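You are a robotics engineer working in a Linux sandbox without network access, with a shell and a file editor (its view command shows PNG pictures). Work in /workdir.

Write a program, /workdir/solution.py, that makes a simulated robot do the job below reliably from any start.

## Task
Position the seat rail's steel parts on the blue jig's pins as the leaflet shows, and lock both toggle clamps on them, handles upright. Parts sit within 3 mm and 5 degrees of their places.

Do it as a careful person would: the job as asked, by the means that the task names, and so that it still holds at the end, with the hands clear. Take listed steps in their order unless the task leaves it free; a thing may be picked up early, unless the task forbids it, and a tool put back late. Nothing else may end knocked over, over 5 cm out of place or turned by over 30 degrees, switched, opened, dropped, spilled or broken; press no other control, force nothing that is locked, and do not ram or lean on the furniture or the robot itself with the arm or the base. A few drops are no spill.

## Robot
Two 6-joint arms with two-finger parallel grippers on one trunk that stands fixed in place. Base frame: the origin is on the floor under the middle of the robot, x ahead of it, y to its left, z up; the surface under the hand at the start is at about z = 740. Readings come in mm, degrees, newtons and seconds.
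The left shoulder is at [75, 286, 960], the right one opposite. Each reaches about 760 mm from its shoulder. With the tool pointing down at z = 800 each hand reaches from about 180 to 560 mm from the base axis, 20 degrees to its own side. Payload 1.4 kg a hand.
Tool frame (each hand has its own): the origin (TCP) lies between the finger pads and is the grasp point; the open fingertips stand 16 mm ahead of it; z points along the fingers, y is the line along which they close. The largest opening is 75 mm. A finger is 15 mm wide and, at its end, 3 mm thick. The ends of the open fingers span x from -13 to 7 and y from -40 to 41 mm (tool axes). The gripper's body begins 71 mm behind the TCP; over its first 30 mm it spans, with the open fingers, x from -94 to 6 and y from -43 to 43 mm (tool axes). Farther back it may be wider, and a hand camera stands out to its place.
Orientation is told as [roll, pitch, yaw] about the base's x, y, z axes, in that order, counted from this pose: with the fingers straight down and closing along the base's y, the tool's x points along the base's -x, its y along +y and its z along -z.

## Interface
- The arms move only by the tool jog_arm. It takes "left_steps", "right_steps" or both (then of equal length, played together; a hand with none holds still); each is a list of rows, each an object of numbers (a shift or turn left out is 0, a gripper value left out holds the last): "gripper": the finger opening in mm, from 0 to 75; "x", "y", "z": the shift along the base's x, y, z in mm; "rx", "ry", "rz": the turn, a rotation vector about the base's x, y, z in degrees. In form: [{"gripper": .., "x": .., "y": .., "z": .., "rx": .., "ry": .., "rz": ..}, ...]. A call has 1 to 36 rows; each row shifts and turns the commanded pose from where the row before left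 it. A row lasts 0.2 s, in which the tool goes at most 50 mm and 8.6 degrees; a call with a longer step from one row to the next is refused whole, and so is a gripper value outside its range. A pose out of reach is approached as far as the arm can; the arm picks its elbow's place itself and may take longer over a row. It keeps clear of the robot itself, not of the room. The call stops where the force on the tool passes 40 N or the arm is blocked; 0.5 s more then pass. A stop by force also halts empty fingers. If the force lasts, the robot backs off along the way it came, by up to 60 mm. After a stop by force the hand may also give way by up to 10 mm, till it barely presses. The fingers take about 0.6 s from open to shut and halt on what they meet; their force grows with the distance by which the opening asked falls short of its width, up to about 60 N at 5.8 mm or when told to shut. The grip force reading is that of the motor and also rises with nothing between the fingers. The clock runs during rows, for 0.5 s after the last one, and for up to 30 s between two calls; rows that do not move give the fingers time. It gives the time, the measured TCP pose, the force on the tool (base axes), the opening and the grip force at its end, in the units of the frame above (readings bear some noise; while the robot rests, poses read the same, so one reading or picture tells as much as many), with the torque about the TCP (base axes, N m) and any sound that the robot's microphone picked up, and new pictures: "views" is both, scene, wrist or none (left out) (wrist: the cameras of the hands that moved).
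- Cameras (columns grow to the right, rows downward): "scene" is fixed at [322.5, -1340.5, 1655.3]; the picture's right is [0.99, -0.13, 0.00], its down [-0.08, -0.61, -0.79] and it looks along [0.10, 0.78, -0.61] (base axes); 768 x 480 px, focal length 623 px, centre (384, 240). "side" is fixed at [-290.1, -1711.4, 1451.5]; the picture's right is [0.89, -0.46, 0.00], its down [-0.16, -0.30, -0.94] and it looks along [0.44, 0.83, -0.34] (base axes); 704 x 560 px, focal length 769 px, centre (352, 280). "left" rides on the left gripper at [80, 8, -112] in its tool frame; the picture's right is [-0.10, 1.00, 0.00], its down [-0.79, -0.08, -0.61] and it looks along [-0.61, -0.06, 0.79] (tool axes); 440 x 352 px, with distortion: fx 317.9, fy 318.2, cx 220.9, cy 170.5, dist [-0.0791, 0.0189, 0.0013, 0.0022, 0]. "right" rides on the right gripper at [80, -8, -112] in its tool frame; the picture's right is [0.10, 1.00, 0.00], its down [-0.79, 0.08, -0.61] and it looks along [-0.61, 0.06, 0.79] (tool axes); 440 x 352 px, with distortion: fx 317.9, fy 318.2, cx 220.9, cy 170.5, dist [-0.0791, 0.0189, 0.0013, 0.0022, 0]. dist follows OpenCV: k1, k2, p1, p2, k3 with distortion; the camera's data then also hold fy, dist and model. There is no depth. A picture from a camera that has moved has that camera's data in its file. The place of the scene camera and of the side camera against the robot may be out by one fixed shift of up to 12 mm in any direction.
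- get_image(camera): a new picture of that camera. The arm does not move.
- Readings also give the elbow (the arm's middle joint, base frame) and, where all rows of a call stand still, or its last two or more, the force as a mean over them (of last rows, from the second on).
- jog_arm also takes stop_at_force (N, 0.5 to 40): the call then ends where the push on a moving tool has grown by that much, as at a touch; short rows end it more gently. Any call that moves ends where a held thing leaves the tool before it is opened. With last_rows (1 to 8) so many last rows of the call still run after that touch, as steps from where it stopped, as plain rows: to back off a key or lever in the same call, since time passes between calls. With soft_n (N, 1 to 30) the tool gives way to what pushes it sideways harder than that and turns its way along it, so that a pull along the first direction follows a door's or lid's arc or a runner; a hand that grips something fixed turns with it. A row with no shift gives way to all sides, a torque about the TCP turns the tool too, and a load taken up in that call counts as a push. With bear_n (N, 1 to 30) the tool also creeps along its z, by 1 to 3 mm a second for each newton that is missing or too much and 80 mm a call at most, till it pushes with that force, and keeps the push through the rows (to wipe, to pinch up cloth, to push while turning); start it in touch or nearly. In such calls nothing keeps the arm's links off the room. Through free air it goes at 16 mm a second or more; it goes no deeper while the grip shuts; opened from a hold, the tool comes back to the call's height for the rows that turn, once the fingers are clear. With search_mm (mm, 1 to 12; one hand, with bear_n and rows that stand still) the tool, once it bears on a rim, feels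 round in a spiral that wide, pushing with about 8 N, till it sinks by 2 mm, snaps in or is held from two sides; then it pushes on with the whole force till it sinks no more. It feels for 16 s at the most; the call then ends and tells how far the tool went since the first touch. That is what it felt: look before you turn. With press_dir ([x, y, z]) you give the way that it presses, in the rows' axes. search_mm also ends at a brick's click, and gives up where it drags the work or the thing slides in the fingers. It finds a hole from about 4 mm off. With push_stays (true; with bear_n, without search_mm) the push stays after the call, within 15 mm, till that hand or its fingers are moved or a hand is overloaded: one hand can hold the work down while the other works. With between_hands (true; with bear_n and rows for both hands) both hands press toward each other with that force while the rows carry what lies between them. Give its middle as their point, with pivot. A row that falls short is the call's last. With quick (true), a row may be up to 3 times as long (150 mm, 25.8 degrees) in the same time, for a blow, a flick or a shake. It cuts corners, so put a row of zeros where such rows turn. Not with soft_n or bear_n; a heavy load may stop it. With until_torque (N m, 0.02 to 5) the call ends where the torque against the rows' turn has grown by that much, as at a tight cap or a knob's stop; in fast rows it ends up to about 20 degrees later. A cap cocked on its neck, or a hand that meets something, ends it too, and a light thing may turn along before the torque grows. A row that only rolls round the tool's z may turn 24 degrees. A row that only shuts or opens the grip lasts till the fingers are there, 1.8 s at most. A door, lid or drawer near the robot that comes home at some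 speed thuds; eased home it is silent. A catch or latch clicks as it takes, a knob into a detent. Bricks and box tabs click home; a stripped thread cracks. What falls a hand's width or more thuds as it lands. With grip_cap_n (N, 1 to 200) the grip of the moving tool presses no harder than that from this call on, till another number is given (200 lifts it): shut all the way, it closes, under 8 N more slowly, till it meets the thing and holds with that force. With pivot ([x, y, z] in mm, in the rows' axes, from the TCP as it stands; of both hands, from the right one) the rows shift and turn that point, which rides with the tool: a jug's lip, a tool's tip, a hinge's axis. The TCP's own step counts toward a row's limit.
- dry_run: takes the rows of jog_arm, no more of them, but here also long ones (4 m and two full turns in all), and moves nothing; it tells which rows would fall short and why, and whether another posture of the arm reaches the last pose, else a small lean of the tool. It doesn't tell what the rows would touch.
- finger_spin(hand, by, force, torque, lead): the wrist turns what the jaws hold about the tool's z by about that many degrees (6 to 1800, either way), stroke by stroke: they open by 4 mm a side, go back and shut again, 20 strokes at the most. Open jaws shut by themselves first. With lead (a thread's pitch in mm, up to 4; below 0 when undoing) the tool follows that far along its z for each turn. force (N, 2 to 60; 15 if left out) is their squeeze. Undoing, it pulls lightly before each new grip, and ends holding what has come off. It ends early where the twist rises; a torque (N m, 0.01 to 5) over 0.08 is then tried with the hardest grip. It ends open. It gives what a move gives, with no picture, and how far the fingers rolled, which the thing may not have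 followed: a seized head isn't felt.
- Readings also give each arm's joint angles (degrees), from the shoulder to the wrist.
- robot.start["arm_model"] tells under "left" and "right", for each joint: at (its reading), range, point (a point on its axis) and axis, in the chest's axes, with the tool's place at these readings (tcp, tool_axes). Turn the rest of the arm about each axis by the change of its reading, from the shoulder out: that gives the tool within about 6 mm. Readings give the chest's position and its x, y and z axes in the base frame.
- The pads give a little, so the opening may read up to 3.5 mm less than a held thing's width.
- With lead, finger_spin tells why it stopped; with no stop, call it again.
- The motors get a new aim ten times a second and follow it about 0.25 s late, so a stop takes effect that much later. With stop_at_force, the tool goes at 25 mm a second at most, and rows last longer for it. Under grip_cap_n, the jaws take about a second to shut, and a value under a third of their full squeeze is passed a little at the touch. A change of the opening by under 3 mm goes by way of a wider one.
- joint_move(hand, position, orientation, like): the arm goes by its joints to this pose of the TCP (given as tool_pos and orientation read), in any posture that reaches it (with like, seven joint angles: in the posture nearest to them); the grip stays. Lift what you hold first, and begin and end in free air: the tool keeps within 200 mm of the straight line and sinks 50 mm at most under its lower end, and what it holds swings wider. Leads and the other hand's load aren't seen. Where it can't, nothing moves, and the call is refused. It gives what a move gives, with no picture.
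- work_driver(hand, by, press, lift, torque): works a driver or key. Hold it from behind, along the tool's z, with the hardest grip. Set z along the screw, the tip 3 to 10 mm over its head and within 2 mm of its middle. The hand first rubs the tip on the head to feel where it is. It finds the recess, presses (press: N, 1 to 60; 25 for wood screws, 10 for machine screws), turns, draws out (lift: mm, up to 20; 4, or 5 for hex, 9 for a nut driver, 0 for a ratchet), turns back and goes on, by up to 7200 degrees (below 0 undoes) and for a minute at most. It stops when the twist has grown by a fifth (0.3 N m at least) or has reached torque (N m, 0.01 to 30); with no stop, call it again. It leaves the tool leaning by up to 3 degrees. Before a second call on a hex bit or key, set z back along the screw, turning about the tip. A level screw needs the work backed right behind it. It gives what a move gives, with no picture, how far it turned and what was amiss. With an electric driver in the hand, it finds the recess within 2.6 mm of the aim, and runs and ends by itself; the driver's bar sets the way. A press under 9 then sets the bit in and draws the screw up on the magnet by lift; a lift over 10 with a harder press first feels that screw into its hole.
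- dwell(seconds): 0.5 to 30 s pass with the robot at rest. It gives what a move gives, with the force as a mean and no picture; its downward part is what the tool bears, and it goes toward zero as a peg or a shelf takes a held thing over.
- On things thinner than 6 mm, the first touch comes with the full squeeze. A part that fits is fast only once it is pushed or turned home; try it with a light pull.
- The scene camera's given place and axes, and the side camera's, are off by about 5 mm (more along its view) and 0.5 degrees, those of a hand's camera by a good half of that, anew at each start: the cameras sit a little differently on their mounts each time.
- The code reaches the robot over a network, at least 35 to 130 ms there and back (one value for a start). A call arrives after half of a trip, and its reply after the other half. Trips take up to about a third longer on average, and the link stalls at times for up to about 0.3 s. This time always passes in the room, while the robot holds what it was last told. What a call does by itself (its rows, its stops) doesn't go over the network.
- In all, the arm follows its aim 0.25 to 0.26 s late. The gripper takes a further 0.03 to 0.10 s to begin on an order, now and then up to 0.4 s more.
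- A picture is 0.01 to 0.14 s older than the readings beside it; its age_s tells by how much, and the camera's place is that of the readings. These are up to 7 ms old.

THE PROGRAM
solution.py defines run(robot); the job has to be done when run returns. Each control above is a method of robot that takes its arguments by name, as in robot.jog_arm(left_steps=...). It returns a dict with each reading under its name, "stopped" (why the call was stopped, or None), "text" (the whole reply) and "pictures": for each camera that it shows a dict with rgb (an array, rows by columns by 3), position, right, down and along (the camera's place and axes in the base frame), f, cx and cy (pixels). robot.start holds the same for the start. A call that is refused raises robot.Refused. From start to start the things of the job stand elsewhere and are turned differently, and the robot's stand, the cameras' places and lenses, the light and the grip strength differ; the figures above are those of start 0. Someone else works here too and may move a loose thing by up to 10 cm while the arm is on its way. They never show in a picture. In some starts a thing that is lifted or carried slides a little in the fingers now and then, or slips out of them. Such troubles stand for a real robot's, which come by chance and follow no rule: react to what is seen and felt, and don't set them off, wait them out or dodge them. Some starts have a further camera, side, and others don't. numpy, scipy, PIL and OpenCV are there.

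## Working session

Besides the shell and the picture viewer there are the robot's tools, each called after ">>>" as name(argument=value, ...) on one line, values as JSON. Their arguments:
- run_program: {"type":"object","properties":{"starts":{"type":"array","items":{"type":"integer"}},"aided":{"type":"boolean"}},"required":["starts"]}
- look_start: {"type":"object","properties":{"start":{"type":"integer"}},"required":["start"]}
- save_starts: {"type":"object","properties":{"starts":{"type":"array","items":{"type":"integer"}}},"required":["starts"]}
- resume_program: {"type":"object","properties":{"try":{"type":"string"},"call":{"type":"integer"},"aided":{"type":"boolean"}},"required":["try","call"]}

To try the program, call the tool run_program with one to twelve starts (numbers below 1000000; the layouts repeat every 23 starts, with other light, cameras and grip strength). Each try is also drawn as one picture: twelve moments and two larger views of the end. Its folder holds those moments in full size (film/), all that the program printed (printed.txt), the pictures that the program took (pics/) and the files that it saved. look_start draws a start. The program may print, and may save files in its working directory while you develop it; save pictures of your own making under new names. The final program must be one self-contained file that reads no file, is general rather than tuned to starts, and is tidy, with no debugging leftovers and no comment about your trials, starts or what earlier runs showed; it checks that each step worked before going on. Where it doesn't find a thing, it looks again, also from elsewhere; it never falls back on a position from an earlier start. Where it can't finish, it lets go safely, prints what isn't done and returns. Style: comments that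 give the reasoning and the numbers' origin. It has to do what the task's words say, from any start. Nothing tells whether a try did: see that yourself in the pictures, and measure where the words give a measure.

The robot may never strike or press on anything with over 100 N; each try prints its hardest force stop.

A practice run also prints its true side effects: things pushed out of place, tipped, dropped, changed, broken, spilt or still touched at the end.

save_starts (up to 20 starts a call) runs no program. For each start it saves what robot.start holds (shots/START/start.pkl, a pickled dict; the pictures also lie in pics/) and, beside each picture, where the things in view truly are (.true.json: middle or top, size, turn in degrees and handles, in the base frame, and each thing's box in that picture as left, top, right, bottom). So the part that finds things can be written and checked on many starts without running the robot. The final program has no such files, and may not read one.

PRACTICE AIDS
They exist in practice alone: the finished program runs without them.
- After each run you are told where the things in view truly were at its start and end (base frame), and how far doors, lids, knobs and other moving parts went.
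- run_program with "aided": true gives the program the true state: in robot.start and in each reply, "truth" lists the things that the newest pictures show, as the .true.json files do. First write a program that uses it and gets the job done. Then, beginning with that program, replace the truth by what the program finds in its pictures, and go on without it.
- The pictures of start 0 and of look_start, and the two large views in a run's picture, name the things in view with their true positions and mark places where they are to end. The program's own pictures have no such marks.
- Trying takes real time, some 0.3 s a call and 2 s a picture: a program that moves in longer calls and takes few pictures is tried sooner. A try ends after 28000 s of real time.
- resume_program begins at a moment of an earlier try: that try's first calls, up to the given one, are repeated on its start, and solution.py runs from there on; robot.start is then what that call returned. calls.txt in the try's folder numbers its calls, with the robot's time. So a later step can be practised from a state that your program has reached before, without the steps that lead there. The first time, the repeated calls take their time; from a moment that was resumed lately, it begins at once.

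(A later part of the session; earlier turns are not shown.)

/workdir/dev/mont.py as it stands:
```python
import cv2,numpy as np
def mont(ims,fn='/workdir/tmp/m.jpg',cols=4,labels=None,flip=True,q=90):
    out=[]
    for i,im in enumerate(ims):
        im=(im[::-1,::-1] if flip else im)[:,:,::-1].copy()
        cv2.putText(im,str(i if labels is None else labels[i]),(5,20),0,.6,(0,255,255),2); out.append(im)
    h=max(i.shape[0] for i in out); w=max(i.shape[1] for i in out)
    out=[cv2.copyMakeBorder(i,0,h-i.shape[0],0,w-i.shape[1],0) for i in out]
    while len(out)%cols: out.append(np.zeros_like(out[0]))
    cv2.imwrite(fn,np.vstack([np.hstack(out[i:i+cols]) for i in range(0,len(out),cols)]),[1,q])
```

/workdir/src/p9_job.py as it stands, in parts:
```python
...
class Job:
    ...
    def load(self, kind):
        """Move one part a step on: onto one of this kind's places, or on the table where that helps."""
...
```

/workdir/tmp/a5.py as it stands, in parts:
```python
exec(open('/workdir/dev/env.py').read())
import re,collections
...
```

```bash
cd /workdir && cat src/p9*
```

```text
# ------------------------------------------------------------------------------- job

class Job:
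    """The steps of the leaflet. One arm works at a time; the other waits drawn in, at its own side."""

    PATIENCE = 16  # moves and setbacks that one step of the leaflet may take
    ON_PINS, SET_DOWN = (0.5, 0.5, 0.3, 0.3, 0.3, 1.5), (2, 2, 0.3, 0.1, 0.1, 2)  # how far off a part may be when let go

    def __init__(self, robot):
        self.arms = {hand: Arm(robot, hand) for hand in HANDS}
        self.room = Room(robot, self.arms)
        self.belief, self.planner = self.room.belief, Planner(self.room)
        self.cameras = [camera for camera in robot.start["pictures"] if camera not in HANDS]
        self.way_out = {}  # for a hand that is down among the things, the pose to back off to
        self.locked = []
        for arm in self.arms.values():
            arm.on_move = self.belief.moved

    # ---- moving

    def margin(self, hand):
        """Room to keep on the way. An arm is some 30 mm off until the jig has been seen from it."""
        return 18.0 if self.room.jig_views[hand] >= 2 else 45.0

    def travel(self, hand, goal, gap=None):
        """Go to these joint angles round all obstacles."""
        arm, part = self.arms[hand], self.room.held(hand)
        cloud = hand_balls(max(arm.gap, gap or 0))
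        if part:
            cloud = np.vstack([cloud, balls(carry(inv(self.belief.tool(hand)) @ self.room.place(part), part.kind.skin), 0)])
        margin = self.margin(hand)
        path = Space(self.room, hand, plan=False).route(goal, cloud, margin)
        if path is None:
            raise Setback(f"the {hand} arm has no clear way")
        self.way_out.pop(hand, None)
        # The slower the arm goes, the closer it keeps to its way.
        arm.glide([(q, (0.7 if part else 1.0) * np.interp(spare, (margin - 14, margin), (0.4, 1))) for q, spare in path], gap)
        if np.abs(arm.q - goal).max() > 5:
            raise Setback(f"the {hand} arm didn't get where it was sent")

    def park(self, hand):
        if np.abs(self.arms[hand].q - Space.PARKED).max() > 5:
            self.travel(hand, Space.PARKED, 75)

    def use(self, hand):
        self.park(HANDS[hand == HANDS[0]])

    def miss(self, hand, aim, spots):
        """How far some spots of the tool frame are from where the aim puts them: across, and too high."""
        error = carry(self.belief.tool(hand), spots) - carry(aim, spots)
        return np.linalg.norm(error[:, :2], axis=1).max(), error[:, 2].mean()

    def slide(self, hand, aim):
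        """Go straight and slowly, in pieces short enough for the joints' arcs not to matter."""
        start = self.belief.tool(hand)
        step = untwist(inv(start) @ aim)
        pieces = int(np.linalg.norm(step[:3]) / 28) + 1
        path = [self.belief.joints(hand, start @ twist(step * (k + 1) / pieces)) for k in range(pieces)]
        self.arms[hand].glide([(q.clip(JOINT_MIN - 2, JOINT_MAX + 2), 0.3) for q in path])

    def creep(self, hand, aim):
        """Go straight in short steps that leave no force behind, so that a part on its pins doesn't jam."""
        start = self.belief.tool(hand)
        step = untwist(inv(start) @ aim)
        for share in np.linspace(0, 1, int(np.linalg.norm(step[:3]) / 10) + 2)[1:]:
            self.arms[hand].nudge(self.belief.joints(hand, start @ twist(step * share)).clip(JOINT_MIN - 2, JOINT_MAX + 2))

    def settle(self, hand, aim, spots, tolerances, free=True):
        """Shake the arm until the spots are near their aim, across and in height. free: whether it is sure to touch nothing."""
        arm = self.arms[hand]
        if free:
            arm.anchor()
        for leniency in (1.0, 1.2, 1.4, 1.6, 1.8):
            arm.home_in(self.belief.joints(hand, aim)) if free else arm.nudge(self.belief.joints(hand, aim), shake=True)
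            if np.all(np.abs(self.miss(hand, aim, spots)) < leniency * np.array(tolerances)):
                return
        raise Setback(f"the {hand} arm won't come to rest at its aim")

    def press(self, hand, aim, spots, tolerance):
        """Go down to an aim and tell how far above it the arm stays. Only a near miss gets a push, of some 1 N a mm."""
        for push in (0, 2, 4, 6):
            self.arms[hand].nudge(self.belief.joints(hand, shift(z=-push) @ aim), shake=True)
            high = self.miss(hand, aim, spots)[1]
            if high < tolerance or (push and high > 5.5):
                break
        return high

    def look_at(self, hand, thing, R, distance, doubt=None):
        """Look at a thing from about that far along the tool's axis; from elsewhere if that doesn't show it."""
        thing.fit = None
        for tries in range(3):
            goals = list(itertools.islice(self.planner.viewpoints(hand, thing, R, distance + 30 * tries, self.margin(hand)), 1 + 8 * tries))
            if goals:
                self.travel(hand, goals[-1], 75)
                self.room.look(hand, {thing: doubt})
                if not thing.known or (thing.fit and thing.fit.share > 0.3):
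                    break
        return thing.known and thing.fit is not None

    def across(self, turn=0):
        """The tool's axes for a slanting view across the rail from the robot's side, which shows heights."""
        J = self.room.place(self.room.jig)
        return J[:3, :3] @ rz(turn + 180 * (J[0, 0] < 0)) @ ry(-20) @ DOWN

    # ---- finding

    def survey(self, needed):
        """Look round until every thing is found and each loose part has been seen plainly twice.

        The search is longer while a thing of the needed kinds is missing."""
        room = self.room
        lacking = lambda: [thing.kind.name for thing in room.missing() if thing.kind in (JIG, LEAFLET, *needed)]
        for looks in range(45):
            doubtful = [part for part in room.loose() if part.sightings < 2]
            raw = [hand for hand in HANDS if room.jig_views[hand] < 2]
            if not (room.missing() or doubtful or raw) or (looks >= 20 and not lacking()):
                break
            if looks % 10 == 0 and (looks or not room.jig.known):
                for hand in HANDS:
                    self.park(hand)
                room.unseen = np.maximum(room.unseen, 0.05)
                for camera in self.cameras:
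                    if room.missing():
                        room.look(camera)
            near = lambda thing, size: np.exp(-0.5 * np.square((room.CELLS - room.place(thing)[:3, 3]) / size).sum(1))
            if room.jig.known and raw:
                wanted, hands = near(room.jig, 60), raw[:1]
            else:
                wanted = room.unseen * bool(room.missing()) * (near(room.jig, 300) if room.jig.known else 1)
                wanted, hands = wanted + sum(near(part, 20) for part in doubtful) * max(wanted.max(), 0.01), HANDS
            for hand, goal in self.planner.lookouts(wanted, hands, max(map(self.margin, hands)) + 5)[:3]:
                try:
                    self.use(hand)
                    self.travel(hand, goal, 75)
                except Setback:
                    continue
                room.look(hand)
                break
        if lacking():
            raise LookupError("not found: " + ", ".join(lacking()))
        room.note_ground()

    # ---- loading

    def pick(self, part, hand, grip):
        room, belief, arm, kind, pinch = self.room, self.belief, self.arms[hand], part.kind, grip.pinch
        aim = lambda height=0.0: room.place(part) @ shift(*grip.way * height) @ grip.coming
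        planned, tips = aim(), FINGERTIP[None]
        part.tried.append((hand, grip))
        self.use(hand)
        if not self.look_at(hand, part, planned[:3, :3], 90 + kind.body.high[2]) or apart(aim(), planned) > 20:
            raise Setback(f"the {kind.name} isn't where it was")
        if self.planner.stance(Space(room, hand, skip=[part], slack=1.0), kind, room.place(part), grip, True) >= BLOCKED:
            raise Setback(f"the {kind.name} lies otherwise than it seemed")
        rise = self.planner.rise(room.place(part))
        self.travel(hand, belief.joints(hand, aim(rise)), grip.wide)
        room.look(hand)
        if not (part.fit or room.screened(hand, part)) or apart(aim(), planned) > 20:
            raise Setback(f"the {kind.name} isn't where it was")
        self.way_out[hand] = aim(rise)
        self.settle(hand, aim(rise), tips, (2.0, 3.5))
        self.slide(hand, aim(12))
        if pinch.in_holes:  # which leave the fingers 2 mm all round, and take only their tips
            self.settle(hand, aim(10), tips, (1.2, 3.0))
        self.settle(hand, aim(), tips, (1.3, 0.9) if pinch.in_holes else (2.0, 2.3), free=False)

        # The closing jaws centre the part and square it to the pads; the rest stays as it was.
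        lay, on_pins, grasp = room.place(part), part.parent is room.jig, belief.tool(hand)
        lifted = lambda height: shift(*lay[:3, :3] @ grip.way * height) @ grasp
        in_hand = inv(grip.pose @ twist(untwist(inv(aim()) @ grasp) * (1, 0, 1, 0, 1, 0)))
        askew = 0.4 * np.abs(untwist(inv(grip.pose) @ grip.coming)[3:])  # friction may leave some of it
        # Slick pads squeeze sloping faces out of a firm grip, rough ones need it: if one force has failed, another may hold.
        arm.grip(grip.shut, (30, 22, FIRM, 17)[len(part.tried) % 4] if pinch.sloping else FIRM)
        part.grip, part.origin = grip, Place(lay)
        belief.put(part, in_hand, np.r_[1.2, 0.8, 1.2, 2 + askew], parent=hand, pivot=shift(*FINGERTIP))
        if abs(arm.gap - abs(pinch.width)) < 6:
            arm.load = kind.weight, carry(in_hand, kind.centre)
            (self.creep if on_pins else self.slide)(hand, lifted(rise))
            if self.in_fingers(part, hand) or room.screened(hand, part):
                return
            self.slide(hand, lifted(rise - 12 if on_pins else 4))
        arm.grip(grip.wide)
        belief.put(part, lay, kind.spread)
        raise Setback(f"the {kind.name} wasn't gripped well")

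    def in_fingers(self, part, hand):
        """See how the part sits in the fingers: as it was, slid a little, or swung about the pads."""
        for doubt in (Room.SLID, 2.5 * Room.SLID, (6, 2, 6, 4, 30, 4)):
            self.room.look(hand, {part: doubt})
            if part.fit:
                return True
        return False

    def put(self, part, hand, place):
        room, belief, arm, kind = self.room, self.belief, self.arms[hand], part.kind
        held = lambda: inv(belief.tool(hand)) @ room.place(part)
        aim = lambda height: shift(z=height) @ self.planner.pose_of(place) @ inv(held())
        holes = lambda: carry(held(), kind.holes)

        def check():
            if place.jig and not self.in_fingers(part, hand):
                raise Setback(f"the {kind.name} isn't seen in the fingers")
            grip = Grip(inv(held()), part.grip.pinch)
            cost = self.planner.stance(Space(room, hand, slack=2.0), kind, self.planner.pose_of(place), grip, False)
            if cost >= BLOCKED and place is not part.origin:
                raise Setback(f"the {kind.name} sits in the fingers otherwise than planned")

        rise, hover = self.planner.rise(self.planner.pose_of(place)), place.through + 5
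        self.travel(hand, belief.joints(hand, aim(rise)))
        if not place.jig:
            room.look(hand)
        check()
        self.way_out[hand] = aim(rise)
        self.settle(hand, aim(rise), holes(), (3.0, 4.5))
        if place.jig:
            self.slide(hand, aim(hover + 2))
            check()
            self.settle(hand, aim(hover), holes(), (1.1, 3.0))
        else:
            self.slide(hand, aim(hover + 6))
        # Down in short steps: a part that has missed its pin holds the soft arm back.
        for height in [*np.arange(hover - 12, 3, -12), 0]:
            high = self.press(hand, aim(height), holes(), 3.5 if height else 1.0)
            if high > 4.5 and height + high > (min(10, place.through / 2) if place.jig else 10):
                raise Setback(f"the {kind.name} doesn't go down")
        arm.grip(part.grip.free)
        belief.put(part, place.pose, self.ON_PINS if place.jig else self.SET_DOWN, parent=place.jig)
        self.slide(hand, shift(z=rise) @ belief.tool(hand))

    def seated(self, part, hand, place):
        """Whether a part is seen within 2 mm and 4 degrees of a place: the task's limits, less what a fit may be off.

        Among the jig's many edges a fit may go astray, so one bad view can be outvoted by two good ones."""
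        votes = 0
        for turn, doubt in ((0, 1), (40, 2), (-40, 2), (0, 3)):
            self.belief.put(part, place.pose, self.ON_PINS, parent=place.jig)
            seen = self.look_at(hand, part, self.across(turn), 110, doubt * np.array([1.5, 1.5, 3, 1.5, 1.5, 4]))
            error = untwist(inv(self.planner.pose_of(place)) @ self.room.place(part))
            votes += 1 if seen and np.linalg.norm(error[:3]) < 2 and np.linalg.norm(error[3:]) < 4 else -1
            if votes > 0:
                # The pins hold it truer than a fit tells; from now on it helps to place the cameras.
                self.belief.put(part, place.pose, [0.4, 0.4, 0.2, 0.2, 0.2, 25 / part.kind.body.radius], parent=place.jig)
                return True
            if votes < -1 and seen:
                break
        if not seen:
            self.room.lose(part)
        return False

    def place_for(self, part, kind):
        """A part that is left in the hand goes on toward its place if it is of this kind and is seen, else onto
        the table, or at worst back to where it was taken."""
        onward = part.kind is kind and self.in_fingers(part, part.parent)
        moves = self.planner.moves(part, False, aside=None if onward else np.zeros((0, 4)))
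        return moves[0][-1] if moves else part.origin

    def load(self, kind):
        """Move one part a step on: onto one of this kind's places, or on the table where that helps."""
        room = self.room
        if part := next(filter(None, map(room.held, HANDS)), None):
            hand, place = part.parent, self.place_for(part, kind)
        else:
            self.survey([kind])
            _, part, hand, grip, place = self.planner.next_move([part for part in room.parts if part.kind is kind and part not in room.loaded])
            self.pick(part, hand, grip)
        self.put(part, hand, place)
        if not place.jig:
            part.tried = []
            self.look_at(hand, part, self.belief.tool(hand)[:3, :3], 120)
        elif self.seated(part, hand, place):
            room.loaded[part] = min(room.places[kind], key=lambda other: apart(other.pose, place.pose))
        else:
            raise Setback(f"the {kind.name} doesn't sit right")

    # ---- clamping

    def upright(self, hand, clamp, axle):
        """Look at a clamp's handle, and tell whether it stands upright; its angle is seen to about 1 degree."""
        for turn, doubt in ((0, 2), (30, 8), (-30, 30)):
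            if self.look_at(hand, clamp, self.across(turn), 130, (0, 0, 0, doubt, 0, 0)):
                return abs(self.room.angle(clamp, axle)) < 2.5
        raise Setback("a clamp's handle isn't seen")

    def lock(self, clamp, axle):
        """Pinch a clamp's handle, swing it up, push it home and see that it stays there."""
        room, belief = self.room, self.belief
        hand, arc = self.planner.swing(clamp, axle)
        arm, aim = self.arms[hand], lambda angle: room.place(room.jig) @ axle @ arc(angle)
        self.use(hand)
        if not self.upright(hand, clamp, axle):
            now, tips = room.angle(clamp, axle), FINGERTIP[None]
            self.travel(hand, belief.joints(hand, aim(now) @ shift(z=-40)), HANDLE + 14)
            room.look(hand)
            self.way_out[hand] = aim(now) @ shift(z=-40)
            self.settle(hand, aim(now) @ shift(z=-40), tips, (2.5, 4.0))
            self.slide(hand, aim(now))
            self.settle(hand, aim(now), tips, (1.8, 2.5))
            arm.grip(HANDLE - 4)  # lightly, so that the handle can turn between the pads
            try:
                if arm.gap < HANDLE - 3:
                    raise Setback("the fingers missed a clamp's handle")
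                # The toggle resists over its last 8 degrees. It is home when the pinch gets no farther at about
                # upright; each degree of command beyond that presses with some 4 N.
                for angle in np.r_[np.arange(now - 8, 8, -8), np.arange(4, -9, -2)]:
                    arm.nudge(belief.joints(hand, aim(angle)))
                    pinch = carry(inv(room.place(room.jig) @ axle) @ belief.tool(hand), PINCH)
                    before, now = now, math.degrees(math.atan2(pinch[1], pinch[2]))
                    if now < 2 and now - angle > 2.5 and before - now < 0.8:
                        break
            finally:
                belief.put(clamp, axle @ pose(rx(-max(now, 0))), [0.3, 0.3, 0.3, 3, 0.2, 0.2], parent=room.jig)
                self.way_out[hand] = belief.tool(hand) @ shift(z=-40)
                arm.grip(HANDLE + 14)
            self.slide(hand, self.way_out[hand])
            if not self.upright(hand, clamp, axle):
                raise Setback("a clamp's handle isn't upright")
        self.locked.append(clamp)

    # ---- the whole

    def back_off(self):
        """After a setback, a hand that is down among the things goes out the way it came."""
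        for hand, arm in self.arms.items():
            if not self.room.held(hand):
                arm.load = None
            if hand in self.way_out and apart(self.way_out[hand], self.belief.tool(hand)) > 5:
                self.creep(hand, self.way_out[hand])
            self.way_out.pop(hand, None)

    def insist(self, step, done):
        """Repeat a step until it is done, backing off after each setback."""
        troubled = False
        for _ in range(self.PATIENCE):
            try:
                if troubled:
                    troubled = False
                    self.back_off()
                step()
            except Setback as setback:
                print("Trying again:", setback)
                troubled = True
                for part in filter(None, map(self.room.held, HANDS)) if isinstance(setback, Slip) else []:
                    self.room.lose(part)
            if done():
                return
        raise TimeoutError("too many setbacks")

    def work(self):
        for kind, _ in STEPS:
            if self.room.vacant(kind):
                self.insist(lambda: self.load(kind), lambda: not self.room.vacant(kind))
        for clamp, axle in zip(self.room.clamps, CLAMP_AXLES):
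            self.insist(lambda: self.lock(clamp, axle), lambda: clamp in self.locked)

    def stand_clear(self):
        """Set down whatever is still held, and draw both arms in."""
        for part in filter(None, map(self.room.held, HANDS)):
            self.put(part, part.parent, self.place_for(part, None))
        for hand in HANDS:
            self.park(hand)

    def undone(self):
        parts = [f"{kind.name} not in place" for kind, _ in STEPS for _ in self.room.vacant(kind)]
        return parts + ["clamp not locked"] * (len(self.room.clamps) - len(self.locked))


def run(robot):
    job = Job(robot)
    resting = lambda: all(np.abs(arm.q - Space.PARKED).max() <= 5 for arm in job.arms.values())
    for task in (job.work, lambda: job.insist(job.stand_clear, resting)):
        try:
            task()
        except Exception as trouble:  # whatever stopped the work, the hands still have to let go and clear off
            print("Giving up:", trouble)
    print("Not done: " + ", ".join(job.undone()) if job.undone() else "All parts are on their pins and both clamps are locked.")
```

```bash
cd /workdir && cat src/p4*; cat tmp/x9.py; cat dev/build.sh dev/hooks.py dev/wraps.py
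```

```text
# ---------------------------------------------------------------------------- vision

class View:
    """One picture: its lens, its edges and colours, and a mask of what the robot hides."""

    def __init__(self, camera, picture):
        self.camera, self.rgb = camera, picture["rgb"]
        self.focal = np.array([picture["f"], picture.get("fy", picture["f"])])
        self.centre = np.array([picture["cx"], picture["cy"]])
        self.dist = np.array(picture.get("dist", np.zeros(5)), float)
        self.size = np.array(self.rgb.shape[1::-1])
        self.mask = np.zeros(self.rgb.shape[:2], np.uint8)
        # In logarithms, brightness, greenness and redness don't depend on exposure or colour cast.
        smooth = cv2.GaussianBlur(self.rgb.astype(np.float32), (0, 0), 0.6)
        r, g, b = cv2.split(np.log(smooth + 3 + 0.2 * float(np.median(smooth))))
        self.tones = cv2.merge([(r + g + b) / 3, 2 * g - r - b, 1.2 * (r - b)])
        self.edge_maps = {}

    def project(self, points):
        """Pixels for points in the camera's frame."""
        depth, (k1, k2, p1, p2, _) = np.maximum(points[..., 2], 5.0), self.dist
        x, y = points[..., 0] / depth, points[..., 1] / depth
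        r2 = np.minimum(x * x + y * y, 2.0)
        scale = 1 + r2 * (k1 + k2 * r2) + 2 * (p2 * x + p1 * y)
        return np.stack([(x * scale + p2 * r2) * self.focal[0] + self.centre[0], (y * scale + p1 * r2) * self.focal[1] + self.centre[1]], -1)

    def rays(self, pixels):
        K = np.array([[self.focal[0], 0, self.centre[0]], [0, self.focal[1], self.centre[1]], [0, 0, 1]])
        x = cv2.undistortPoints(np.array(pixels, float).reshape(-1, 1, 2), K, self.dist).reshape(-1, 2)
        return np.c_[x, np.ones(len(x))]

    def sample(self, image, pixels):
        """An image's values at pixels; 0 outside it."""
        x, y = (np.floor(pixels[..., i] + 0.5).astype(int) for i in (0, 1))
        return image.take(y * self.size[0] + x, mode="clip") * ((x >= 0) & (x < self.size[0]) & (y >= 0) & (y < self.size[1]))

    def shows(self, points):
        """Whether points in the camera's frame fall on the free part of the picture."""
        return (self.sample(self.mask == 0, self.project(points))) & (points[..., 2] > 20)

    def outline(self, body, T, margin):
        """The pixels that a body at T covers, widened by a margin."""
        image = np.zeros_like(self.mask)
        for V in body.solids:
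            V = carry(T, V)
            # Points between the corners cut the solid off in front of the lens and follow its distortion.
            V = np.vstack([V + (np.roll(V, k, 0) - V) * t for k in (1, 2, 4) for t in np.linspace(0, 1, 9)])
            pixels = np.clip(self.project(V[V[:, 2] > 20]), -5000, 5000)
            if len(pixels) > 2:
                cv2.fillConvexPoly(image, cv2.convexHull(np.rint(pixels).astype(np.int32)), 1)
        return cv2.dilate(image, np.ones((2 * margin + 1,) * 2, np.uint8))

    def cover(self, cloud):
        """Mask balls in the camera's frame."""
        cloud = cloud[cloud[:, 2] > cloud[:, 3] + 20]
        for (u, v), radius in zip(self.project(cloud[:, :3]), self.focal[0] * (cloud[:, 3] + 8) / cloud[:, 2]):
            cv2.circle(self.mask, (int(u), int(v)), int(radius), 1, -1)

    def colours(self, table):
        """Maps (0 to 1) of the things' colours, told apart from the greener half of these pixels of the table."""
        tones = self.tones[tuple(np.rint(table).astype(int).clip(0, self.size - 1).T[::-1])]
        light, green, red = cv2.split(self.tones - np.median(tones[tones[:, 1] >= np.median(tones[:, 1])], axis=0))
        # Each threshold lies between the values measured on the table and on the thing.
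        grey, yellow, dark = ((v / width).clip(0, 1) for v, width in ((-green - 0.12, 0.06), (red - 0.35, 0.15), (-light - 0.2, 0.2)))
        return {"steel": grey * (1 - yellow), "dark": np.maximum(grey, 0.6 * dark) * (1 - yellow), "yellow": yellow,
                "blue": grey * ((-red - 0.07) / 0.05).clip(0, 1), "white": grey * ((light - 0.3) / 0.1).clip(0, 1),
                "bare": (1 - grey) * (1 - yellow)}

    def edge_support(self, pixels, normals, blur):
        """How much of an edge across each normal lies near each pixel, less what is usual around it."""
        if blur not in self.edge_maps:
            gx, gy = (cv2.Sobel(self.tones, cv2.CV_32F, *order) / 8 for order in ((1, 0), (0, 1)))
            xx, xy, yy = (sum(cv2.split(product)) for product in (gx * gx, gx * gy, gy * gy))
            steep = [np.sqrt(np.abs(math.cos(a) ** 2 * xx + math.sin(2 * a) * xy + math.sin(a) ** 2 * yy))
                     for a in np.arange(12) * np.pi / 12]
            maps = []
            for k in range(12):
                edge = np.maximum(steep[k] - 1.5 * steep[k - 6] - 0.005, 0) * (self.mask == 0)
                edge = cv2.GaussianBlur(edge / (edge + 0.04), (0, 0), blur)
                maps.append(np.pad((edge - 0.7 * cv2.blur(edge, (21, 21))) * (self.mask == 0), 1))
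            self.edge_maps[blur] = np.array(maps)
        k = np.rint(np.arctan2(normals[..., 1], normals[..., 0]) * 12 / np.pi).astype(int) % 12
        x, y = (np.clip(pixels[..., i] + 1.5, 0, self.size[i] + 1).astype(int) for i in (0, 1))
        return self.edge_maps[blur][k, y, x]

    def nearest_edges(self, pixels, normals, reach):
        """The distance along each normal to the best edge within reach, and its clearness (0 to 1)."""
        steps = np.arange(-reach - 1, reach + 1.1, 0.5)
        line = pixels[:, None] + steps[:, None] * normals[:, None]
        beside = normals[:, None, ::-1] * (1.2, -1.2)
        tones = sum(cv2.remap(self.tones, (line + s * beside).astype(np.float32), None, cv2.INTER_CUBIC,
                              borderMode=cv2.BORDER_REPLICATE) for s in (-1, 0, 1))
        slope = np.linalg.norm(tones[:, 2:] - tones[:, :-2], axis=2) / 3 * self.sample(self.mask == 0, line[:, 1:-1])
        before, at, after, steps = slope[:, :-2], slope[:, 1:-1], slope[:, 2:], steps[2:-2]
        peak = (at >= before) & (at > after) & (before > 0) & (after > 0) & (at > 0.012)
        merit = peak * at / (at + 0.06) * np.exp(-0.5 * (steps / (0.8 * reach)) ** 2)
        best = np.arange(len(merit)), merit.argmax(1)
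        before, at, after = before[best], at[best], after[best]
        offset = steps[best[1]] + 0.25 * (before - after) / np.minimum(before - 2 * at + after, -1e-6)
        return offset * peak[best], at ** 2 / (at ** 2 + 0.04 ** 2) * peak[best]


class Trace:
    """The samples of a thing's wire that a view shows when the thing is at T in the camera's frame."""

    def __init__(self, view, kind, T, blockers=()):
        wire, points = kind.wire, carry(T, kind.wire.points)
        to_eye = unit(inv(T)[:3, 3] - wire.points)
        a, b = (to_eye * wire.n1).sum(1), (to_eye * wire.n2).sum(1)
        facing = np.where(wire.sort == Wire.ROUND, a * b < 0, np.maximum(a, b) > 0.03)
        k = np.flatnonzero(facing & view.shows(points))
        span = wire.span[k] * np.linalg.norm(view.project(points[k] + wire.ways[k] @ T[:3, :3].T) - view.project(points[k]), axis=1)
        thin = max(1, int(2.5 / span.mean())) if len(k) else 1
        k, span = k[::thin], span[::thin] * thin
        self.share = thin * len(k) / max(facing.sum(), 1)  # how much of it isn't hidden by other things
        for body, S in [(kind.body, T), *blockers]:
            if len(k):
                clear = ~body.hides(inv(S)[:3, 3], carry(inv(S) @ T, wire.probes[k]))
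                k, span, self.share = k[clear], span[clear], self.share * (1 if S is T else clear.mean())
        self.view, self.points, self.ways = view, wire.points[k], wire.ways[k]
        # An outline or a hole counts fully for each 4 pixels; a fold is rounded and often faint.
        self.weight = np.minimum(span / 4, 1) * np.where((a * b < 0)[k] | (wire.sort[k] == Wire.DRAWN), 1.0, 0.35)

    def at(self, T):
        """Pixels, edge normals, and how the pixels move with a twist of the thing."""
        P = carry(T, self.points)
        pixels = self.view.project(P)
        normals = unit(self.view.project(P + 0.1 * self.ways @ T[:3, :3].T) - pixels)[:, ::-1] * (-1, 1)
        G = np.concatenate([np.broadcast_to(np.eye(2), (len(P), 2, 2)), -P[:, :2, None] / P[:, 2:, None]], axis=2)
        G = (G * self.view.focal[:, None] / P[:, 2:, None]) @ T[:3, :3]
        return pixels, normals, np.concatenate([G, np.radians(np.cross(self.points[:, None], G))], axis=2)


class Fit:
    """A wire drawn onto the picture's edges, from a start pose and against a prior (pose, covariance)."""

    def __init__(self, view, kind, start, prior, covariance, blockers=()):
        self.pose, self.score, self.quality, self.surprise, self.share, self.good = start, 0.0, 0.0, 0.0, 0.0, False
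        stiffness = np.linalg.inv(covariance)
        for reaches in ((4, 3, 3), (2, 2, 1.5)):
            trace = Trace(view, kind, self.pose, blockers)
            if trace.weight.sum() < 4:
                return
            for reach in reaches:
                pixels, normals, motion = trace.at(self.pose)
                offset, clearness = view.nearest_edges(pixels, normals, reach)
                J = np.einsum("ni,nij->nj", normals, motion)
                # An edge is placed to half a pixel; ones far off the wire belong to something else.
                weight = trace.weight * clearness / (1 + (offset / (0.3 * reach)) ** 2) ** 2 / 0.5 ** 2
                self.information = J.T @ (J * weight[:, None])
                pull = J.T @ (weight * offset) - stiffness @ untwist(inv(prior) @ self.pose)
                self.pose = self.pose @ twist(np.linalg.solve(self.information + stiffness, pull))
        error = untwist(inv(prior) @ self.pose)
        self.surprise, self.share = error @ stiffness @ error, trace.share
        hits = clearness * np.exp(-0.5 * (offset / 0.7) ** 2)
        self.quality = trace.weight @ hits / trace.weight.sum()
        if kind in (CHANNEL, PANEL):
            # Slid along itself, a long part still meets its long edges; only its ends and holes tell.
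            crosswise = trace.weight * unit(J[:, :3])[:, 1] ** 2
            self.quality = min(self.quality, 0.15 + (crosswise @ hits + 2 * self.quality) / (crosswise.sum() + 2))
        self.score = self.quality * trace.weight.sum()
        # True fits have edges along 55 to 85 % of the wire, false ones along less than 45 %.
        self.good = self.quality > 0.45 and self.surprise < 40


def match(view, kind, T, covariance, blockers=()):
    """The best fit of a thing within the uncertainty of its pose T in the camera; None if it is out of view."""
    trace = Trace(view, kind, T, blockers)
    if trace.weight.sum() < 6:
        return None
    few = slice(None, None, len(trace.weight) // 250 + 1)
    pixels, normals, motion, weight = (v[few] for v in (*trace.at(T), trace.weight))
    # Search along the independent ways in which the uncertainty moves the wire in the picture.
    root = np.linalg.cholesky(covariance)
    squares, ways = np.linalg.eigh(np.einsum("nij,nik->jk", motion @ root, motion @ root) / len(pixels))
    spread, ways = np.sqrt(np.maximum(squares, 1e-9)), root @ ways
    moves = (motion @ ways).reshape(-1, 6).T.astype(np.float32)
    tries = RANDOM.normal(0, 1.2, (int(np.clip(6 * np.prod(np.maximum(2 * spread, 1)), 40, 6000)), 6)) * (spread > 0.7)
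    tries[0] = 0
    for blur, stride in ((2.0, 3.0), (2.0, 2.0), (1.0, 1.2), (1.0, 0.7)):
        moved = pixels.astype(np.float32) + (tries.astype(np.float32) @ moves).reshape(len(tries), -1, 2)
        merit = view.edge_support(moved, normals, blur) @ weight / weight.sum() - 0.002 * (tries ** 2).sum(1)
        leaders, tries = [], tries[np.argsort(-merit)[:300]]
        while len(tries) and len(leaders) < 10:
            leaders.append(tries[0])
            tries = tries[np.linalg.norm((tries - tries[0]) * spread, axis=1) > 3]
        tries = np.repeat(leaders, 40, axis=0) + RANDOM.normal(0, 1, (40 * len(leaders), 6)) * np.minimum(stride / spread, 0.5)
        tries[::40] = leaders
    starts = [T @ twist(ways @ z) for z in leaders[:2]] + ([T] if spread.max() < 6 else [])
    return max((Fit(view, kind, start, T, covariance, blockers) for start in starts), key=lambda fit: fit.score - 0.3 * fit.surprise)


def propose(view, C, kind, marked, bare):
    """Poses on the table where a kind covers its colour and has bare table round it. C is the camera's pose."""
    _, blobs = cv2.connectedComponents((marked > 0.5).astype(np.uint8))
    rows, columns = np.nonzero(blobs)
    if len(rows) < 10:
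        return []
    size = np.bincount(blobs.ravel())[blobs[rows, columns]]
    chance = np.where(size < 8, 1e-9, size ** -0.6)  # a small blob gets its share of the seeds too
    rays = view.rays(np.c_[columns, rows][RANDOM.choice(len(rows), 2000, p=chance / chance.sum())]) @ C[:3, :3].T
    middle = kind.marks.mean(0) * (1, 1, 0)
    spots = C[:3, 3] + rays * (TABLE_Z + kind.marks[:, 2].mean() - C[2, 3]) / np.minimum(rays[:, 2:], -0.05)
    tries, points = np.c_[spots[:, :2], RANDOM.uniform(0, 360, len(spots))], np.vstack([kind.marks, kind.fringe]) - middle
    flat, period, reach = points[:, 0] + 1j * points[:, 1], 360 / len(kind.turns), kind.body.radius
    for stride in (1.0, 0.5, 0.25, 0.12):
        laid = (tries[:, :1] + 1j * tries[:, 1:2]) + flat * np.exp(1j * np.radians(tries[:, 2:]))
        pixels = view.project(carry(inv(C), np.stack([laid.real, laid.imag, np.broadcast_to(points[:, 2] + TABLE_Z, laid.shape)], 2)))
        merit = view.sample(marked, pixels[:, :len(kind.marks)]).mean(1) * view.sample(bare, pixels[:, len(kind.marks):]).mean(1)
        leaders = []
        while len(leaders) < 16 and merit.max() > 0.1:
            best = tries[merit.argmax()]
            leaders.append((best, merit.max()))
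            turn = np.abs((tries[:, 2] - best[2] + period / 2) % period - period / 2)
            merit[(np.linalg.norm(tries[:, :2] - best[:2], axis=1) < 0.5 * reach) & (turn < 30)] = 0
        if not leaders:
            return []
        noise = RANDOM.normal(0, stride, (40 * len(leaders), 3)) * (0.15 * reach, 0.15 * reach, 12)
        noise[::40] = 0
        tries = np.repeat([best for best, _ in leaders], 40, axis=0) + noise
    return [lying(*best) @ shift(*-middle) for best, merit in leaders if merit > max(0.3, 0.65 * leaders[0][1])]


class Fingers:
    """The outlines of the fingers that the hand camera sees, as a thing to be fitted."""

    body = Body([box(0, 1, 0, 1, -300, -299)])  # the outlines are never hidden

    def __init__(self, hand, gap):
        tip = [(6.7, 2.4, 15), (6.4, 4.25, 6), (6.2, 6.0, -3), (6.0, 7.55, -10)]
        curves = []
        for side, flank, far in ((-1, (12.0, 17.3, 21.85), (-49.7, 2.2, -30)), (1, (12.25, 17.7, 22.15), (-51.8, 3.1, -30))):
            lines = [tip + [(6.26 + 0.028 * z, y, z) for y, z in zip(flank, (-20, -32, -42))],
                     [(6.7, 0.8, 16.2), (6.7, 1.8, 16.2)], [(-7.75, -0.44, 15), far]]
            if side < 0:  # this finger carries the rack
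                lines += [[(7, -8, -61.75), (7, -27, -61.75)], [(7, -32.5, -61), (7, -32.5, -69)]]
            else:
                lines += [[(-1, 23.5, -60.3), (-25, 23.5, -60.3)]]
            curves += [((np.array(line) + (0, gap / 2, 0)) * (1, side * SIDE[hand], 1), np.array([1.0, 0, 0])) for line in lines]
        self.wire = Wire(self.body, curves, 1.2)


def experiment(job, robot):
    rng=np.random.default_rng(int(abs(robot.start['right_tool_pos'][0])*10)); res=[]
    def rows(poses,gap):
        out=[]
        for A,B in itertools.pairwise(poses):
            v=np.r_[B[:3,3]-A[:3,3],np.degrees(cv2.Rodrigues(B[:3,:3]@A[:3,:3].T)[0].ravel())]
            out.append(dict(zip(('x','y','z','rx','ry','rz'),map(float,v)),gripper=float(gap)))
        return out
    while len(res)<450:
        hand=HANDS[rng.random()<0.3]; gap=rng.choice([16,16,33,60,75]); s=SIDE[hand]
        R=twist([0,0,0,*rng.normal(0,22,2),0])[:3,:3]@rz(rng.uniform(0,360))@DOWN
        y,z=s*rng.uniform(-450,60),rng.choice([rng.uniform(755,810),rng.uniform(755,900)])
        def clear(x):
            T=pose(R,(x,y,z)); q=inverse(hand,T)
            return min(clearance(SHELF,np.eye(4),carry_balls(T,hand_balls(gap))),clearance(SHELF,np.eye(4),link_balls(hand,q)[12:])),leeway(q)
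        x=380
        while x>100 and clear(x)[0]>0: x-=2
        xs=x+45-2.5*np.arange(29)
        if x<=100 or x>370 or min(clear(v)[1] for v in xs[::4])<0: continue
        q0=job.arms[hand].q; q1=inverse(hand,pose(R,(xs[0]+40,y,z)))
        if leeway(q1)<0: continue
        mid=q1.copy(); mid[1:5]=(15,70,70,90)
        path=[forward(hand,q) for q in (q0,(q0+mid)/2,mid,(2*mid+q1)/3,(mid+2*q1)/3,q1)]+[pose(R,(v,y,z)) for v in xs]
        try: rep=robot.dry_run(**{hand+'_steps':rows(path,gap)})
        except robot.Refused as e: print(e); continue
        res.append(dict(hand=hand,gap=gap,R=R,y=y,z=z,xs=xs,x=x,text=rep['text']))
        if len(res)<3: print(rep['text'][:900])
        _save('res.pkl',res)
#!/bin/bash
# build.sh            dev build     build.sh TRY CALL   dev build that resumes     build.sh final
cd /workdir
cat src/p*.py > solution.py
if [ "$1" != final ]; then
  if [ -n "$1" ]; then echo "RESUME = ('$1', $2)" >> solution.py; else echo "RESUME = None" >> solution.py; fi
  cat dev/hooks.py $3 >> solution.py
fi
python3 -m py_compile solution.py && rm -rf __pycache__


# ======================================================================= DEV HOOKS
import pickle as _pk, time as _tm, os as _os, traceback as _tb, io as _io, sys as _sys
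np.set_printoptions(precision=1, suppress=True, linewidth=200)
_NAMES = {'deep rail channel': CHANNEL, 'shallow closing panel': PANEL, 'dark bulkhead': BULKHEAD, 'weld nut': NUT, 'seat bracket': SEAT, 'belt bracket': BELT}
class _D: calls = 0; clock = 0; truth = []; depth = 0; job = None; pics = 0; log = None; t0 = _tm.time(); last = None; force = {}
def _log(*a):
    if _D.log is None: _D.log = open('dev.txt', 'w')
    print(f"[{_D.calls:4d} {_D.clock:6.0f}s]" + '  ' * _D.depth, *a, file=_D.log, flush=True)
class _Robot:
    def __init__(s, r): s.r = r; s.start = r.start; s.Refused = r.Refused
    def __getattr__(s, n):
        f = getattr(s.r, n)
        def g(**k):
            rep = f(**k); _D.calls += 1; _D.clock = rep.get('clock', _D.clock); _D.last = rep
            if n == 'get_image':
                t = rep.get('truth'); _D.truth = (t.get('things', []) if isinstance(t, dict) else t) or []
            if n != 'get_image' and (rep.get('stopped') or any(w in rep['text'] for w in ('reach', 'short', 'sound', 'heard', 'thud', 'click'))):
                _log('!!', rep.get('stopped'), '|', ' / '.join(l for l in rep['text'].split('\n') if not l.startswith(('left_', 'right_', 'chest', 'clock', 'stopped in')))[:400])
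            return rep
        return g
def _desc(a):
    if isinstance(a, Thing): return a.kind.name
    if isinstance(a, Kind): return a.name
    if isinstance(a, str): return a
    if isinstance(a, Place): return f"{'jig' if a.jig else 'table'}{a.pose[:3,3]}@{math.degrees(math.atan2(a.pose[1,0],a.pose[0,0])):.0f}"
    if isinstance(a, Grip): return f"grip(w{a.pinch.width} pitch{-math.degrees(math.asin(a.pose[2,0])):.0f}" + ('' if np.allclose(a.pose, a.coming) else f" askew{untwist(inv(a.pose)@a.coming)[3:].round()} way{a.way}") + ')'
    if isinstance(a, (int, float)): return f"{a:.1f}"
    return ''
def _wrap(cls, name, after=None):
    f = getattr(cls, name)
    def g(s, *a, **k):
        if not after: _log(name, *filter(None, map(_desc, a)))
        _D.depth += 1; c = _tm.process_time(); n = _D.calls
        try: r = f(s, *a, **k)
        except Setback as e:
            _D.depth -= 1; _log(name, 'SETBACK', e); raise
        _D.depth -= 1
        if after: _log(name, after(s, r, *a, **k), f"({_D.calls-n} calls, cpu {_tm.process_time()-c:.1f})")
        return r
    setattr(cls, name, g)
def _cl(room, c):
    return f" angle {room.angle(c, CLAMP_AXLES[room.clamps.index(c)]):.1f} true {[t['now'] for t in _D.truth if t['name'].endswith('clamp')]}"
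def _err(room, part):
    T = room.place(part); c = [t for t in _D.truth if _NAMES.get(t['name']) is part.kind]
    if not c: return ''
    pts = carry(T, np.vstack(part.kind.body.solids)); m = carry(T, part.kind.body.middle)
    t = min(c, key=lambda t: np.linalg.norm(m - t['centre'])); per = 360 / len(part.kind.turns)
    dy = (math.degrees(math.atan2(T[1, 0], T[0, 0])) - (t['yaw'] - 90) + per / 2) % per - per / 2
    return f" e{m - t['centre']} {dy:.0f}d tilt{math.degrees(math.acos(min(1,T[2,2]))):.0f}/{t['tilt']}"
def _after_look(room, view, camera, doubts={}):
    k = 2 if camera in HANDS else 1
    im = (255 * (view.rgb / 255.) ** 0.7).astype(np.uint8); im[view.mask > 0] = im[view.mask > 0] * 0.8
    im = cv2.resize(im, None, fx=k, fy=k, interpolation=cv2.INTER_CUBIC); out = []
    for th in [room.jig, room.leaflet] + room.clamps + room.parts:
        if not th.known: continue
        T = inv(room.belief.camera(camera)) @ room.place(th); tr = Trace(view, th.kind, T, room.blockers(camera, th))
        if len(tr.points):
            for u in (tr.at(T)[0] + .5) * k - .5: cv2.circle(im, tuple(np.rint(u * 16).astype(int)), 10, (255, 0, 0) if th.fit else (0, 255, 255), -1, cv2.LINE_AA, 4)
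        if th.fit and (th.parent in HANDS or th in doubts or th is room.jig or (th in room.parts and th.parent is None and th.sightings < 2 and th.fit.share > .6)):
            out.append(f"{th.kind.name[:5]}{'*' if th.parent in HANDS else ''} q{th.fit.quality:.2f} sh{th.fit.share:.1f} s{th.fit.surprise:.0f}{'D' if th.fit.doubt is not None else ''}" + (_err(room, th) if th in room.parts else _cl(room, th) if th in room.clamps else ''))
        elif th in doubts: out.append(f"{th.kind.name[:5]} NOFIT")
    _os.makedirs('ov', exist_ok=True); cv2.imwrite(f'ov/{_D.calls:04d}.jpg', im[..., ::-1], [1, 88])
    _save(f'ov/{_D.calls:04d}.pkl', dict(before=_D.before, picture=_D.last['pictures'][camera], camera=camera, truth=_D.truth, doubts=[(([room.jig, room.leaflet] + room.clamps + room.parts).index(t), d) for t, d in doubts.items()]))
    return f"{camera}: " + '; '.join(out) + (f" missing {[t.kind.name[:4] for t in room.missing()]}" if room.missing() else '')
_G = {k: v for k, v in globals().items() if isinstance(v, Kind)}
_CLS = {k: v for k, v in globals().items() if isinstance(v, type) and k[0] != '_'}
class _P(_pk.Pickler):
    def persistent_id(s, o):
        if isinstance(o, Kind): return next(k for k, v in _G.items() if v is o)
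        if isinstance(o, _Robot): return 'robot'
        if isinstance(o, type) and _CLS.get(o.__name__) is o: return 'class ' + o.__name__
        if isinstance(o, View) and not hasattr(o, '_keep'): return 'none'
class _U(_pk.Unpickler):
    def persistent_load(s, i): return s.robot if i == 'robot' else None if i == 'none' else _CLS[i[6:]] if i.startswith('class ') else _G[i]
def _dumps(o):
    b = _io.BytesIO(); _P(b).dump(o); return b.getvalue()
def _loads(b, robot):
    u = _U(_io.BytesIO(b)); u.robot = robot; return u.load()
def _save(fn, o): open(fn, 'wb').write(_pk.dumps(o))
_look = Room.look
def _look2(s, *a, **k):
    _D.before = _dumps(_D.job); return _look(s, *a, **k)
Room.look = _look2
_wrap(Room, 'look', _after_look)
exec(open('/workdir/dev/wraps.py').read())
def _lenses(job, robot):
    job.room.lenses = {h: View(h, _pk.loads(open('/workdir/tmp/lens.pkl', 'rb').read())[h]) for h in HANDS}
    for v in job.room.lenses.values(): v.mask[300:] = 1; v.mask[200:, :110] = 1; v.mask[200:, 330:] = 1
_run, _Job = run, Job
def run(robot):
    global Job
    robot = _Robot(robot); _os.makedirs('ov', exist_ok=True)
    if RESUME:
        d = _pk.load(open(f'/workdir/runs/{RESUME[0]}/ov/{RESUME[1]:04d}.pkl', 'rb')); _D.calls = RESUME[1] - 1
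        job = _loads(d['before'], robot); _lenses(job, robot)
    else: job = _Job(robot)
    if 'experiment' in globals(): _D.job = job; return experiment(job, robot)
    _D.job = job; Job = lambda r: job; work = job.work
    def work2():
        try: work()
        except Exception: _log(_tb.format_exc()); print(_tb.format_exc()[-500:]); raise
    _Job.work = lambda s: work2()
    _run(robot)
    print(f"END calls {_D.calls} clock {_D.clock:.0f} cpu {_tm.process_time():.0f} real {_tm.time() - _D.t0:.0f}")
for _n in ('survey', 'pick', 'put', 'back_off', 'look_at', 'lock'): _wrap(Job, _n)
_wrap(Job, 'travel', lambda s, r, hand, goal, gap=None: f"{hand} {s.belief.tool(hand)[:3,3]} q{goal.round()} off{s.arms[hand].q-goal} legs{getattr(_D,'legs',0)}")
_wrap(Job, 'settle', lambda s, r, hand, aim, spots, tol, free=True: f"tol {tol} miss {np.array(s.miss(hand,aim,spots))} sag{s.arms[hand].sag}")
_wrap(Job, 'press', lambda s, r, hand, aim, spots, tol: f"tol {tol} miss {np.array(s.miss(hand,aim,spots))}")
_wrap(Job, 'slide', lambda s, r, hand, aim: f"miss {untwist(inv(aim)@s.belief.tool(hand))} F{np.array(_D.last[hand+'_wrist_force'])}")
_wrap(Arm, 'nudge', lambda s, r, goal, shake=False: f"{'shake ' if shake else ''}off {s.q-goal} dp {forward(s.hand,s.q)[:3,3]-forward(s.hand,goal)[:3,3]} F{np.array(_D.last[s.hand+'_wrist_force'])}")
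_wrap(Arm, 'grip', lambda s, r, gap, force=200: f"{gap} cap {force:.0f} -> {s.gap} {_D.last[s.hand+'_gripper_force']}N")
_wrap(Planner, 'next_move', lambda s, r, parts: f"{s.room.place(r[1])[:3,3]} -> " + ' '.join(map(_desc, r)))
_wrap(Job, 'seated', lambda s, r, part, hand, place: f"{r} {part.kind.name} {untwist(inv(s.planner.pose_of(place)) @ s.room.place(part))}")
_route = Space.route
def _route2(s, goal, cloud, margin):
    r = _route(s, goal, cloud, margin); _D.legs = r and [round(x[1]) for x in r]
    if r is None: _log('ROUTE None', margin); _save(f'ov/route{_D.calls:04d}.pkl', dict(before=_dumps(_D.job), hand=s.hand, goal=goal, cloud=cloud, margin=margin))
    return r
Space.route = _route2
_anchor = Arm.anchor
def _anchor2(s):
    q, n = s.q, _D.calls; _anchor(s)
    if _D.calls == n or np.abs(s.q - q).max() > 0.5: _log('anchor', 'REFUSED' if _D.calls == n else s.q - q)
Arm.anchor = _anchor2
```

```bash
cd /workdir && cat dev/env.py; cat > tmp/sh1.py <<'E'
import pickle,re,sys
exec(open('/workdir/dev/env.py').read())
res=[]
for r in ('036_start45','036_start22'): res+=pickle.load(open(f'/workdir/runs/{r}/res.pkl','rb'))
from collections import Counter
c=Counter()
for e in res[:12]: print(e['hand'],e['gap'],round(e['y']),round(e['z']),e['x'],e['text'][:300].replace('\n',' | '))
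for e in res:
    c[re.sub(r'[-\d.]+','#',re.sub(r'row [\d, ]+','row #',e['text']))[:200]]+=1
for k,v in c.most_common(15): print(v,k)
E
OMP_NUM_THREADS=1 python3 tmp/sh1.py
```

```text
import sys,pickle,glob,time,os,json; sys.path.insert(0,'/workdir/dev')
for f in sorted(glob.glob('/workdir/src/p*.py')): exec(compile(open(f).read(),f,'exec'))
from mont import mont
np.set_printoptions(precision=2,suppress=True,linewidth=170)
def draw(view,items,k=2,gamma=0.7,crop=None,mask=False):
    im=(255*(view.rgb/255.)**gamma).astype(np.uint8)
    if mask: im[view.mask>0]//=2
    im=cv2.resize(im,None,fx=k,fy=k,interpolation=cv2.INTER_CUBIC); allp=[]
    for kind,T,*rest in items:
        tr=Trace(view,kind,T,rest[0] if rest else ())
        if not len(tr.points): continue
        uv=(tr.at(T)[0]+.5)*k-.5; allp.append(uv)
        for u in uv: cv2.circle(im,tuple(np.rint(u*16).astype(int)),10,rest[1] if len(rest)>1 else (255,0,0),-1,cv2.LINE_AA,4)
    if crop and allp:
        c=(allp[0].min(0)+allp[0].max(0))/2; x=int(np.clip(c[0]-crop/2,0,im.shape[1]-crop)); y=int(np.clip(c[1]-crop/2,0,im.shape[0]-crop)); im=im[y:y+crop,x:x+crop]
    return im
KIND={'deep rail channel':CHANNEL,'shallow closing panel':PANEL,'dark bulkhead':BULKHEAD,'weld nut':NUT,'seat bracket':SEAT,'belt bracket':BELT}
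LAY=pickle.load(open('/workdir/tmp/layouts.pkl','rb')); LAY[20]['jig']=(588,22,45)
K2={'channel':CHANNEL,'panel':PANEL,'bulkhead':BULKHEAD,'nut':NUT,'seat':SEAT,'belt':BELT}
def truths(s):
    out=[]
    for n,x,y,yaw in LAY[s%23]['parts']:
        if n in K2: k=K2[n]; out.append((k,lying(x,y,yaw-90)@shift(0,-k.body.middle[1],0)))
    return out
def calviews(s):
    for e in pickle.load(open(f'/workdir/tmp/cal{s}.pkl','rb')):
        v=View(e['hand'],e['pic']); v.mask=e['mask']; v.cam=e['cam']; v.e=e; v.s=s; yield v
left 16 400 842 220 left hand would fall short: row 30, 31, 32, 33, 34 (row 30: the arm would meet the robot's body; short by 4.0 mm and 0.0 degrees; no clear posture reaches the last pose from here)
right 75 19 776 290 every row is in reach
right 33 -115 782 314 right hand would fall short: row 30, 31, 32, 33, 34 (row 30: the arm would meet the robot's body; short by 5.0 mm and 0.0 degrees; no clear posture reaches the last pose from here; it does with the tool turned by [-11.0, 10.0, -3.0] degrees about the base axes)
right 16 -365 841 228 right hand would fall short: row 29, 30, 31, 32, 33, 34 (row 29: the arm would meet the robot's body; short by 5.0 mm and 0.0 degrees; no clear posture reaches the last pose from here)
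right 60 -102 766 246 right hand would fall short: row 34 (row 34: the arm would meet the robot's body; short by 4.0 mm and 0.0 degrees; no clear posture reaches the last pose from here; it does with the tool turned by [-13.0, 7.0, 2.0] degrees about the base axes)
left 16 290 854 180 left hand would fall short: row 23, 24, 25, 26, 27, 28, 29, 30, 31, 32, 33, 34 (row 23: the arm would meet the robot's body; short by 6.0 mm and 0.0 degrees; no clear posture reaches the last pose from here)
right 60 -381 814 186 right hand would fall short: row 24, 25, 26, 27, 28, 29, 30, 31, 32, 33, 34 (row 24: the arm would meet the robot's body; short by 5.0 mm and 0.0 degrees; no clear posture reaches the last pose from here)
left 16 405 788 220 left hand would fall short: row 31, 32, 33, 34 (row 31: the arm would meet the robot's body; short by 4.0 mm and 0.0 degrees; no clear posture reaches the last pose from here)
left 75 -14 766 228 left hand would fall short: row 1, 2, 3, 4, 5, 6, 7, 8, 9, 10, 11, 12, 13, 14, 15, 16, 17, 18, 19, 20, 21, 22, 23, 24, 25, 26, 27, 28, 29, 30, 31, 32, 33, 34 (row 1: the arm would meet the other arm; short by 55.0 mm and 36.0 degrees; no clear posture reaches the last pose from here)
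right 75 10 776 228 right hand would fall short: row 1, 2, 3, 4, 5, 6, 7, 8, 9, 10, 11, 12, 13, 14, 15, 16, 17, 18, 19, 20, 21, 22, 23, 24, 25, 26, 27, 28, 29, 30, 31, 32, 33, 34 (row 1: the arm would meet the other arm; short by 39.0 mm and 45.0 degrees; no clear posture reaches the last pose from here)
right 16 -294 771 334 right hand would fall short: row 32, 33, 34 (row 32: the arm would meet the robot's body; short by 4.0 mm and 0.0 degrees; no clear posture reaches the last pose from here; it does with the tool turned by [-1.0, 8.0, 12.0] degrees about the base axes)
left 16 365 847 208 left hand would fall short: row 25, 26, 27, 28, 29, 30, 31, 32, 33, 34 (row 25: the arm would meet the robot's body; short by 4.0 mm and 0.0 degrees; no clear posture reaches the last pose from here; it does with the tool turned by [-8.0, 23.0, -17.0] degrees about the base axes)
240 every row is in reach
169 right hand would fall short: row #(row #: the arm would meet the robot's body; short by # mm and # degrees; no clear posture reaches the last pose from here)
165 right hand would fall short: row #(row #: the arm would meet the robot's body; short by # mm and # degrees; no clear posture reaches the last pose from here; it does with the tool turned by [#, #, #] 
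64 right hand would fall short: row #(row #: the arm would meet the other arm; short by # mm and # degrees; no clear posture reaches the last pose from here; it does with the tool turned by [#, #, #] deg
59 left hand would fall short: row #(row #: the arm would meet the robot's body; short by # mm and # degrees; no clear posture reaches the last pose from here; it does with the tool turned by [#, #, #] d
57 left hand would fall short: row #(row #: the arm would meet the robot's body; short by # mm and # degrees; no clear posture reaches the last pose from here)
37 right hand would fall short: row #(row #: the arm would meet the other arm; short by # mm and # degrees; no clear posture reaches the last pose from here)
34 left hand would fall short: row #(row #: the arm would meet the other arm; short by # mm and # degrees; no clear posture reaches the last pose from here; it does with the tool turned by [#, #, #] degr
31 right hand would fall short: row #(row #: the arm would meet the other arm; short by # mm and # degrees; another posture of the arm reaches the last pose)
30 left hand would fall short: row #(row #: the arm would meet the other arm; short by # mm and # degrees; no clear posture reaches the last pose from here)
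14 left hand would fall short: row #(row #: the arm would meet the other arm; short by # mm and # degrees; another posture of the arm reaches the last pose)
```

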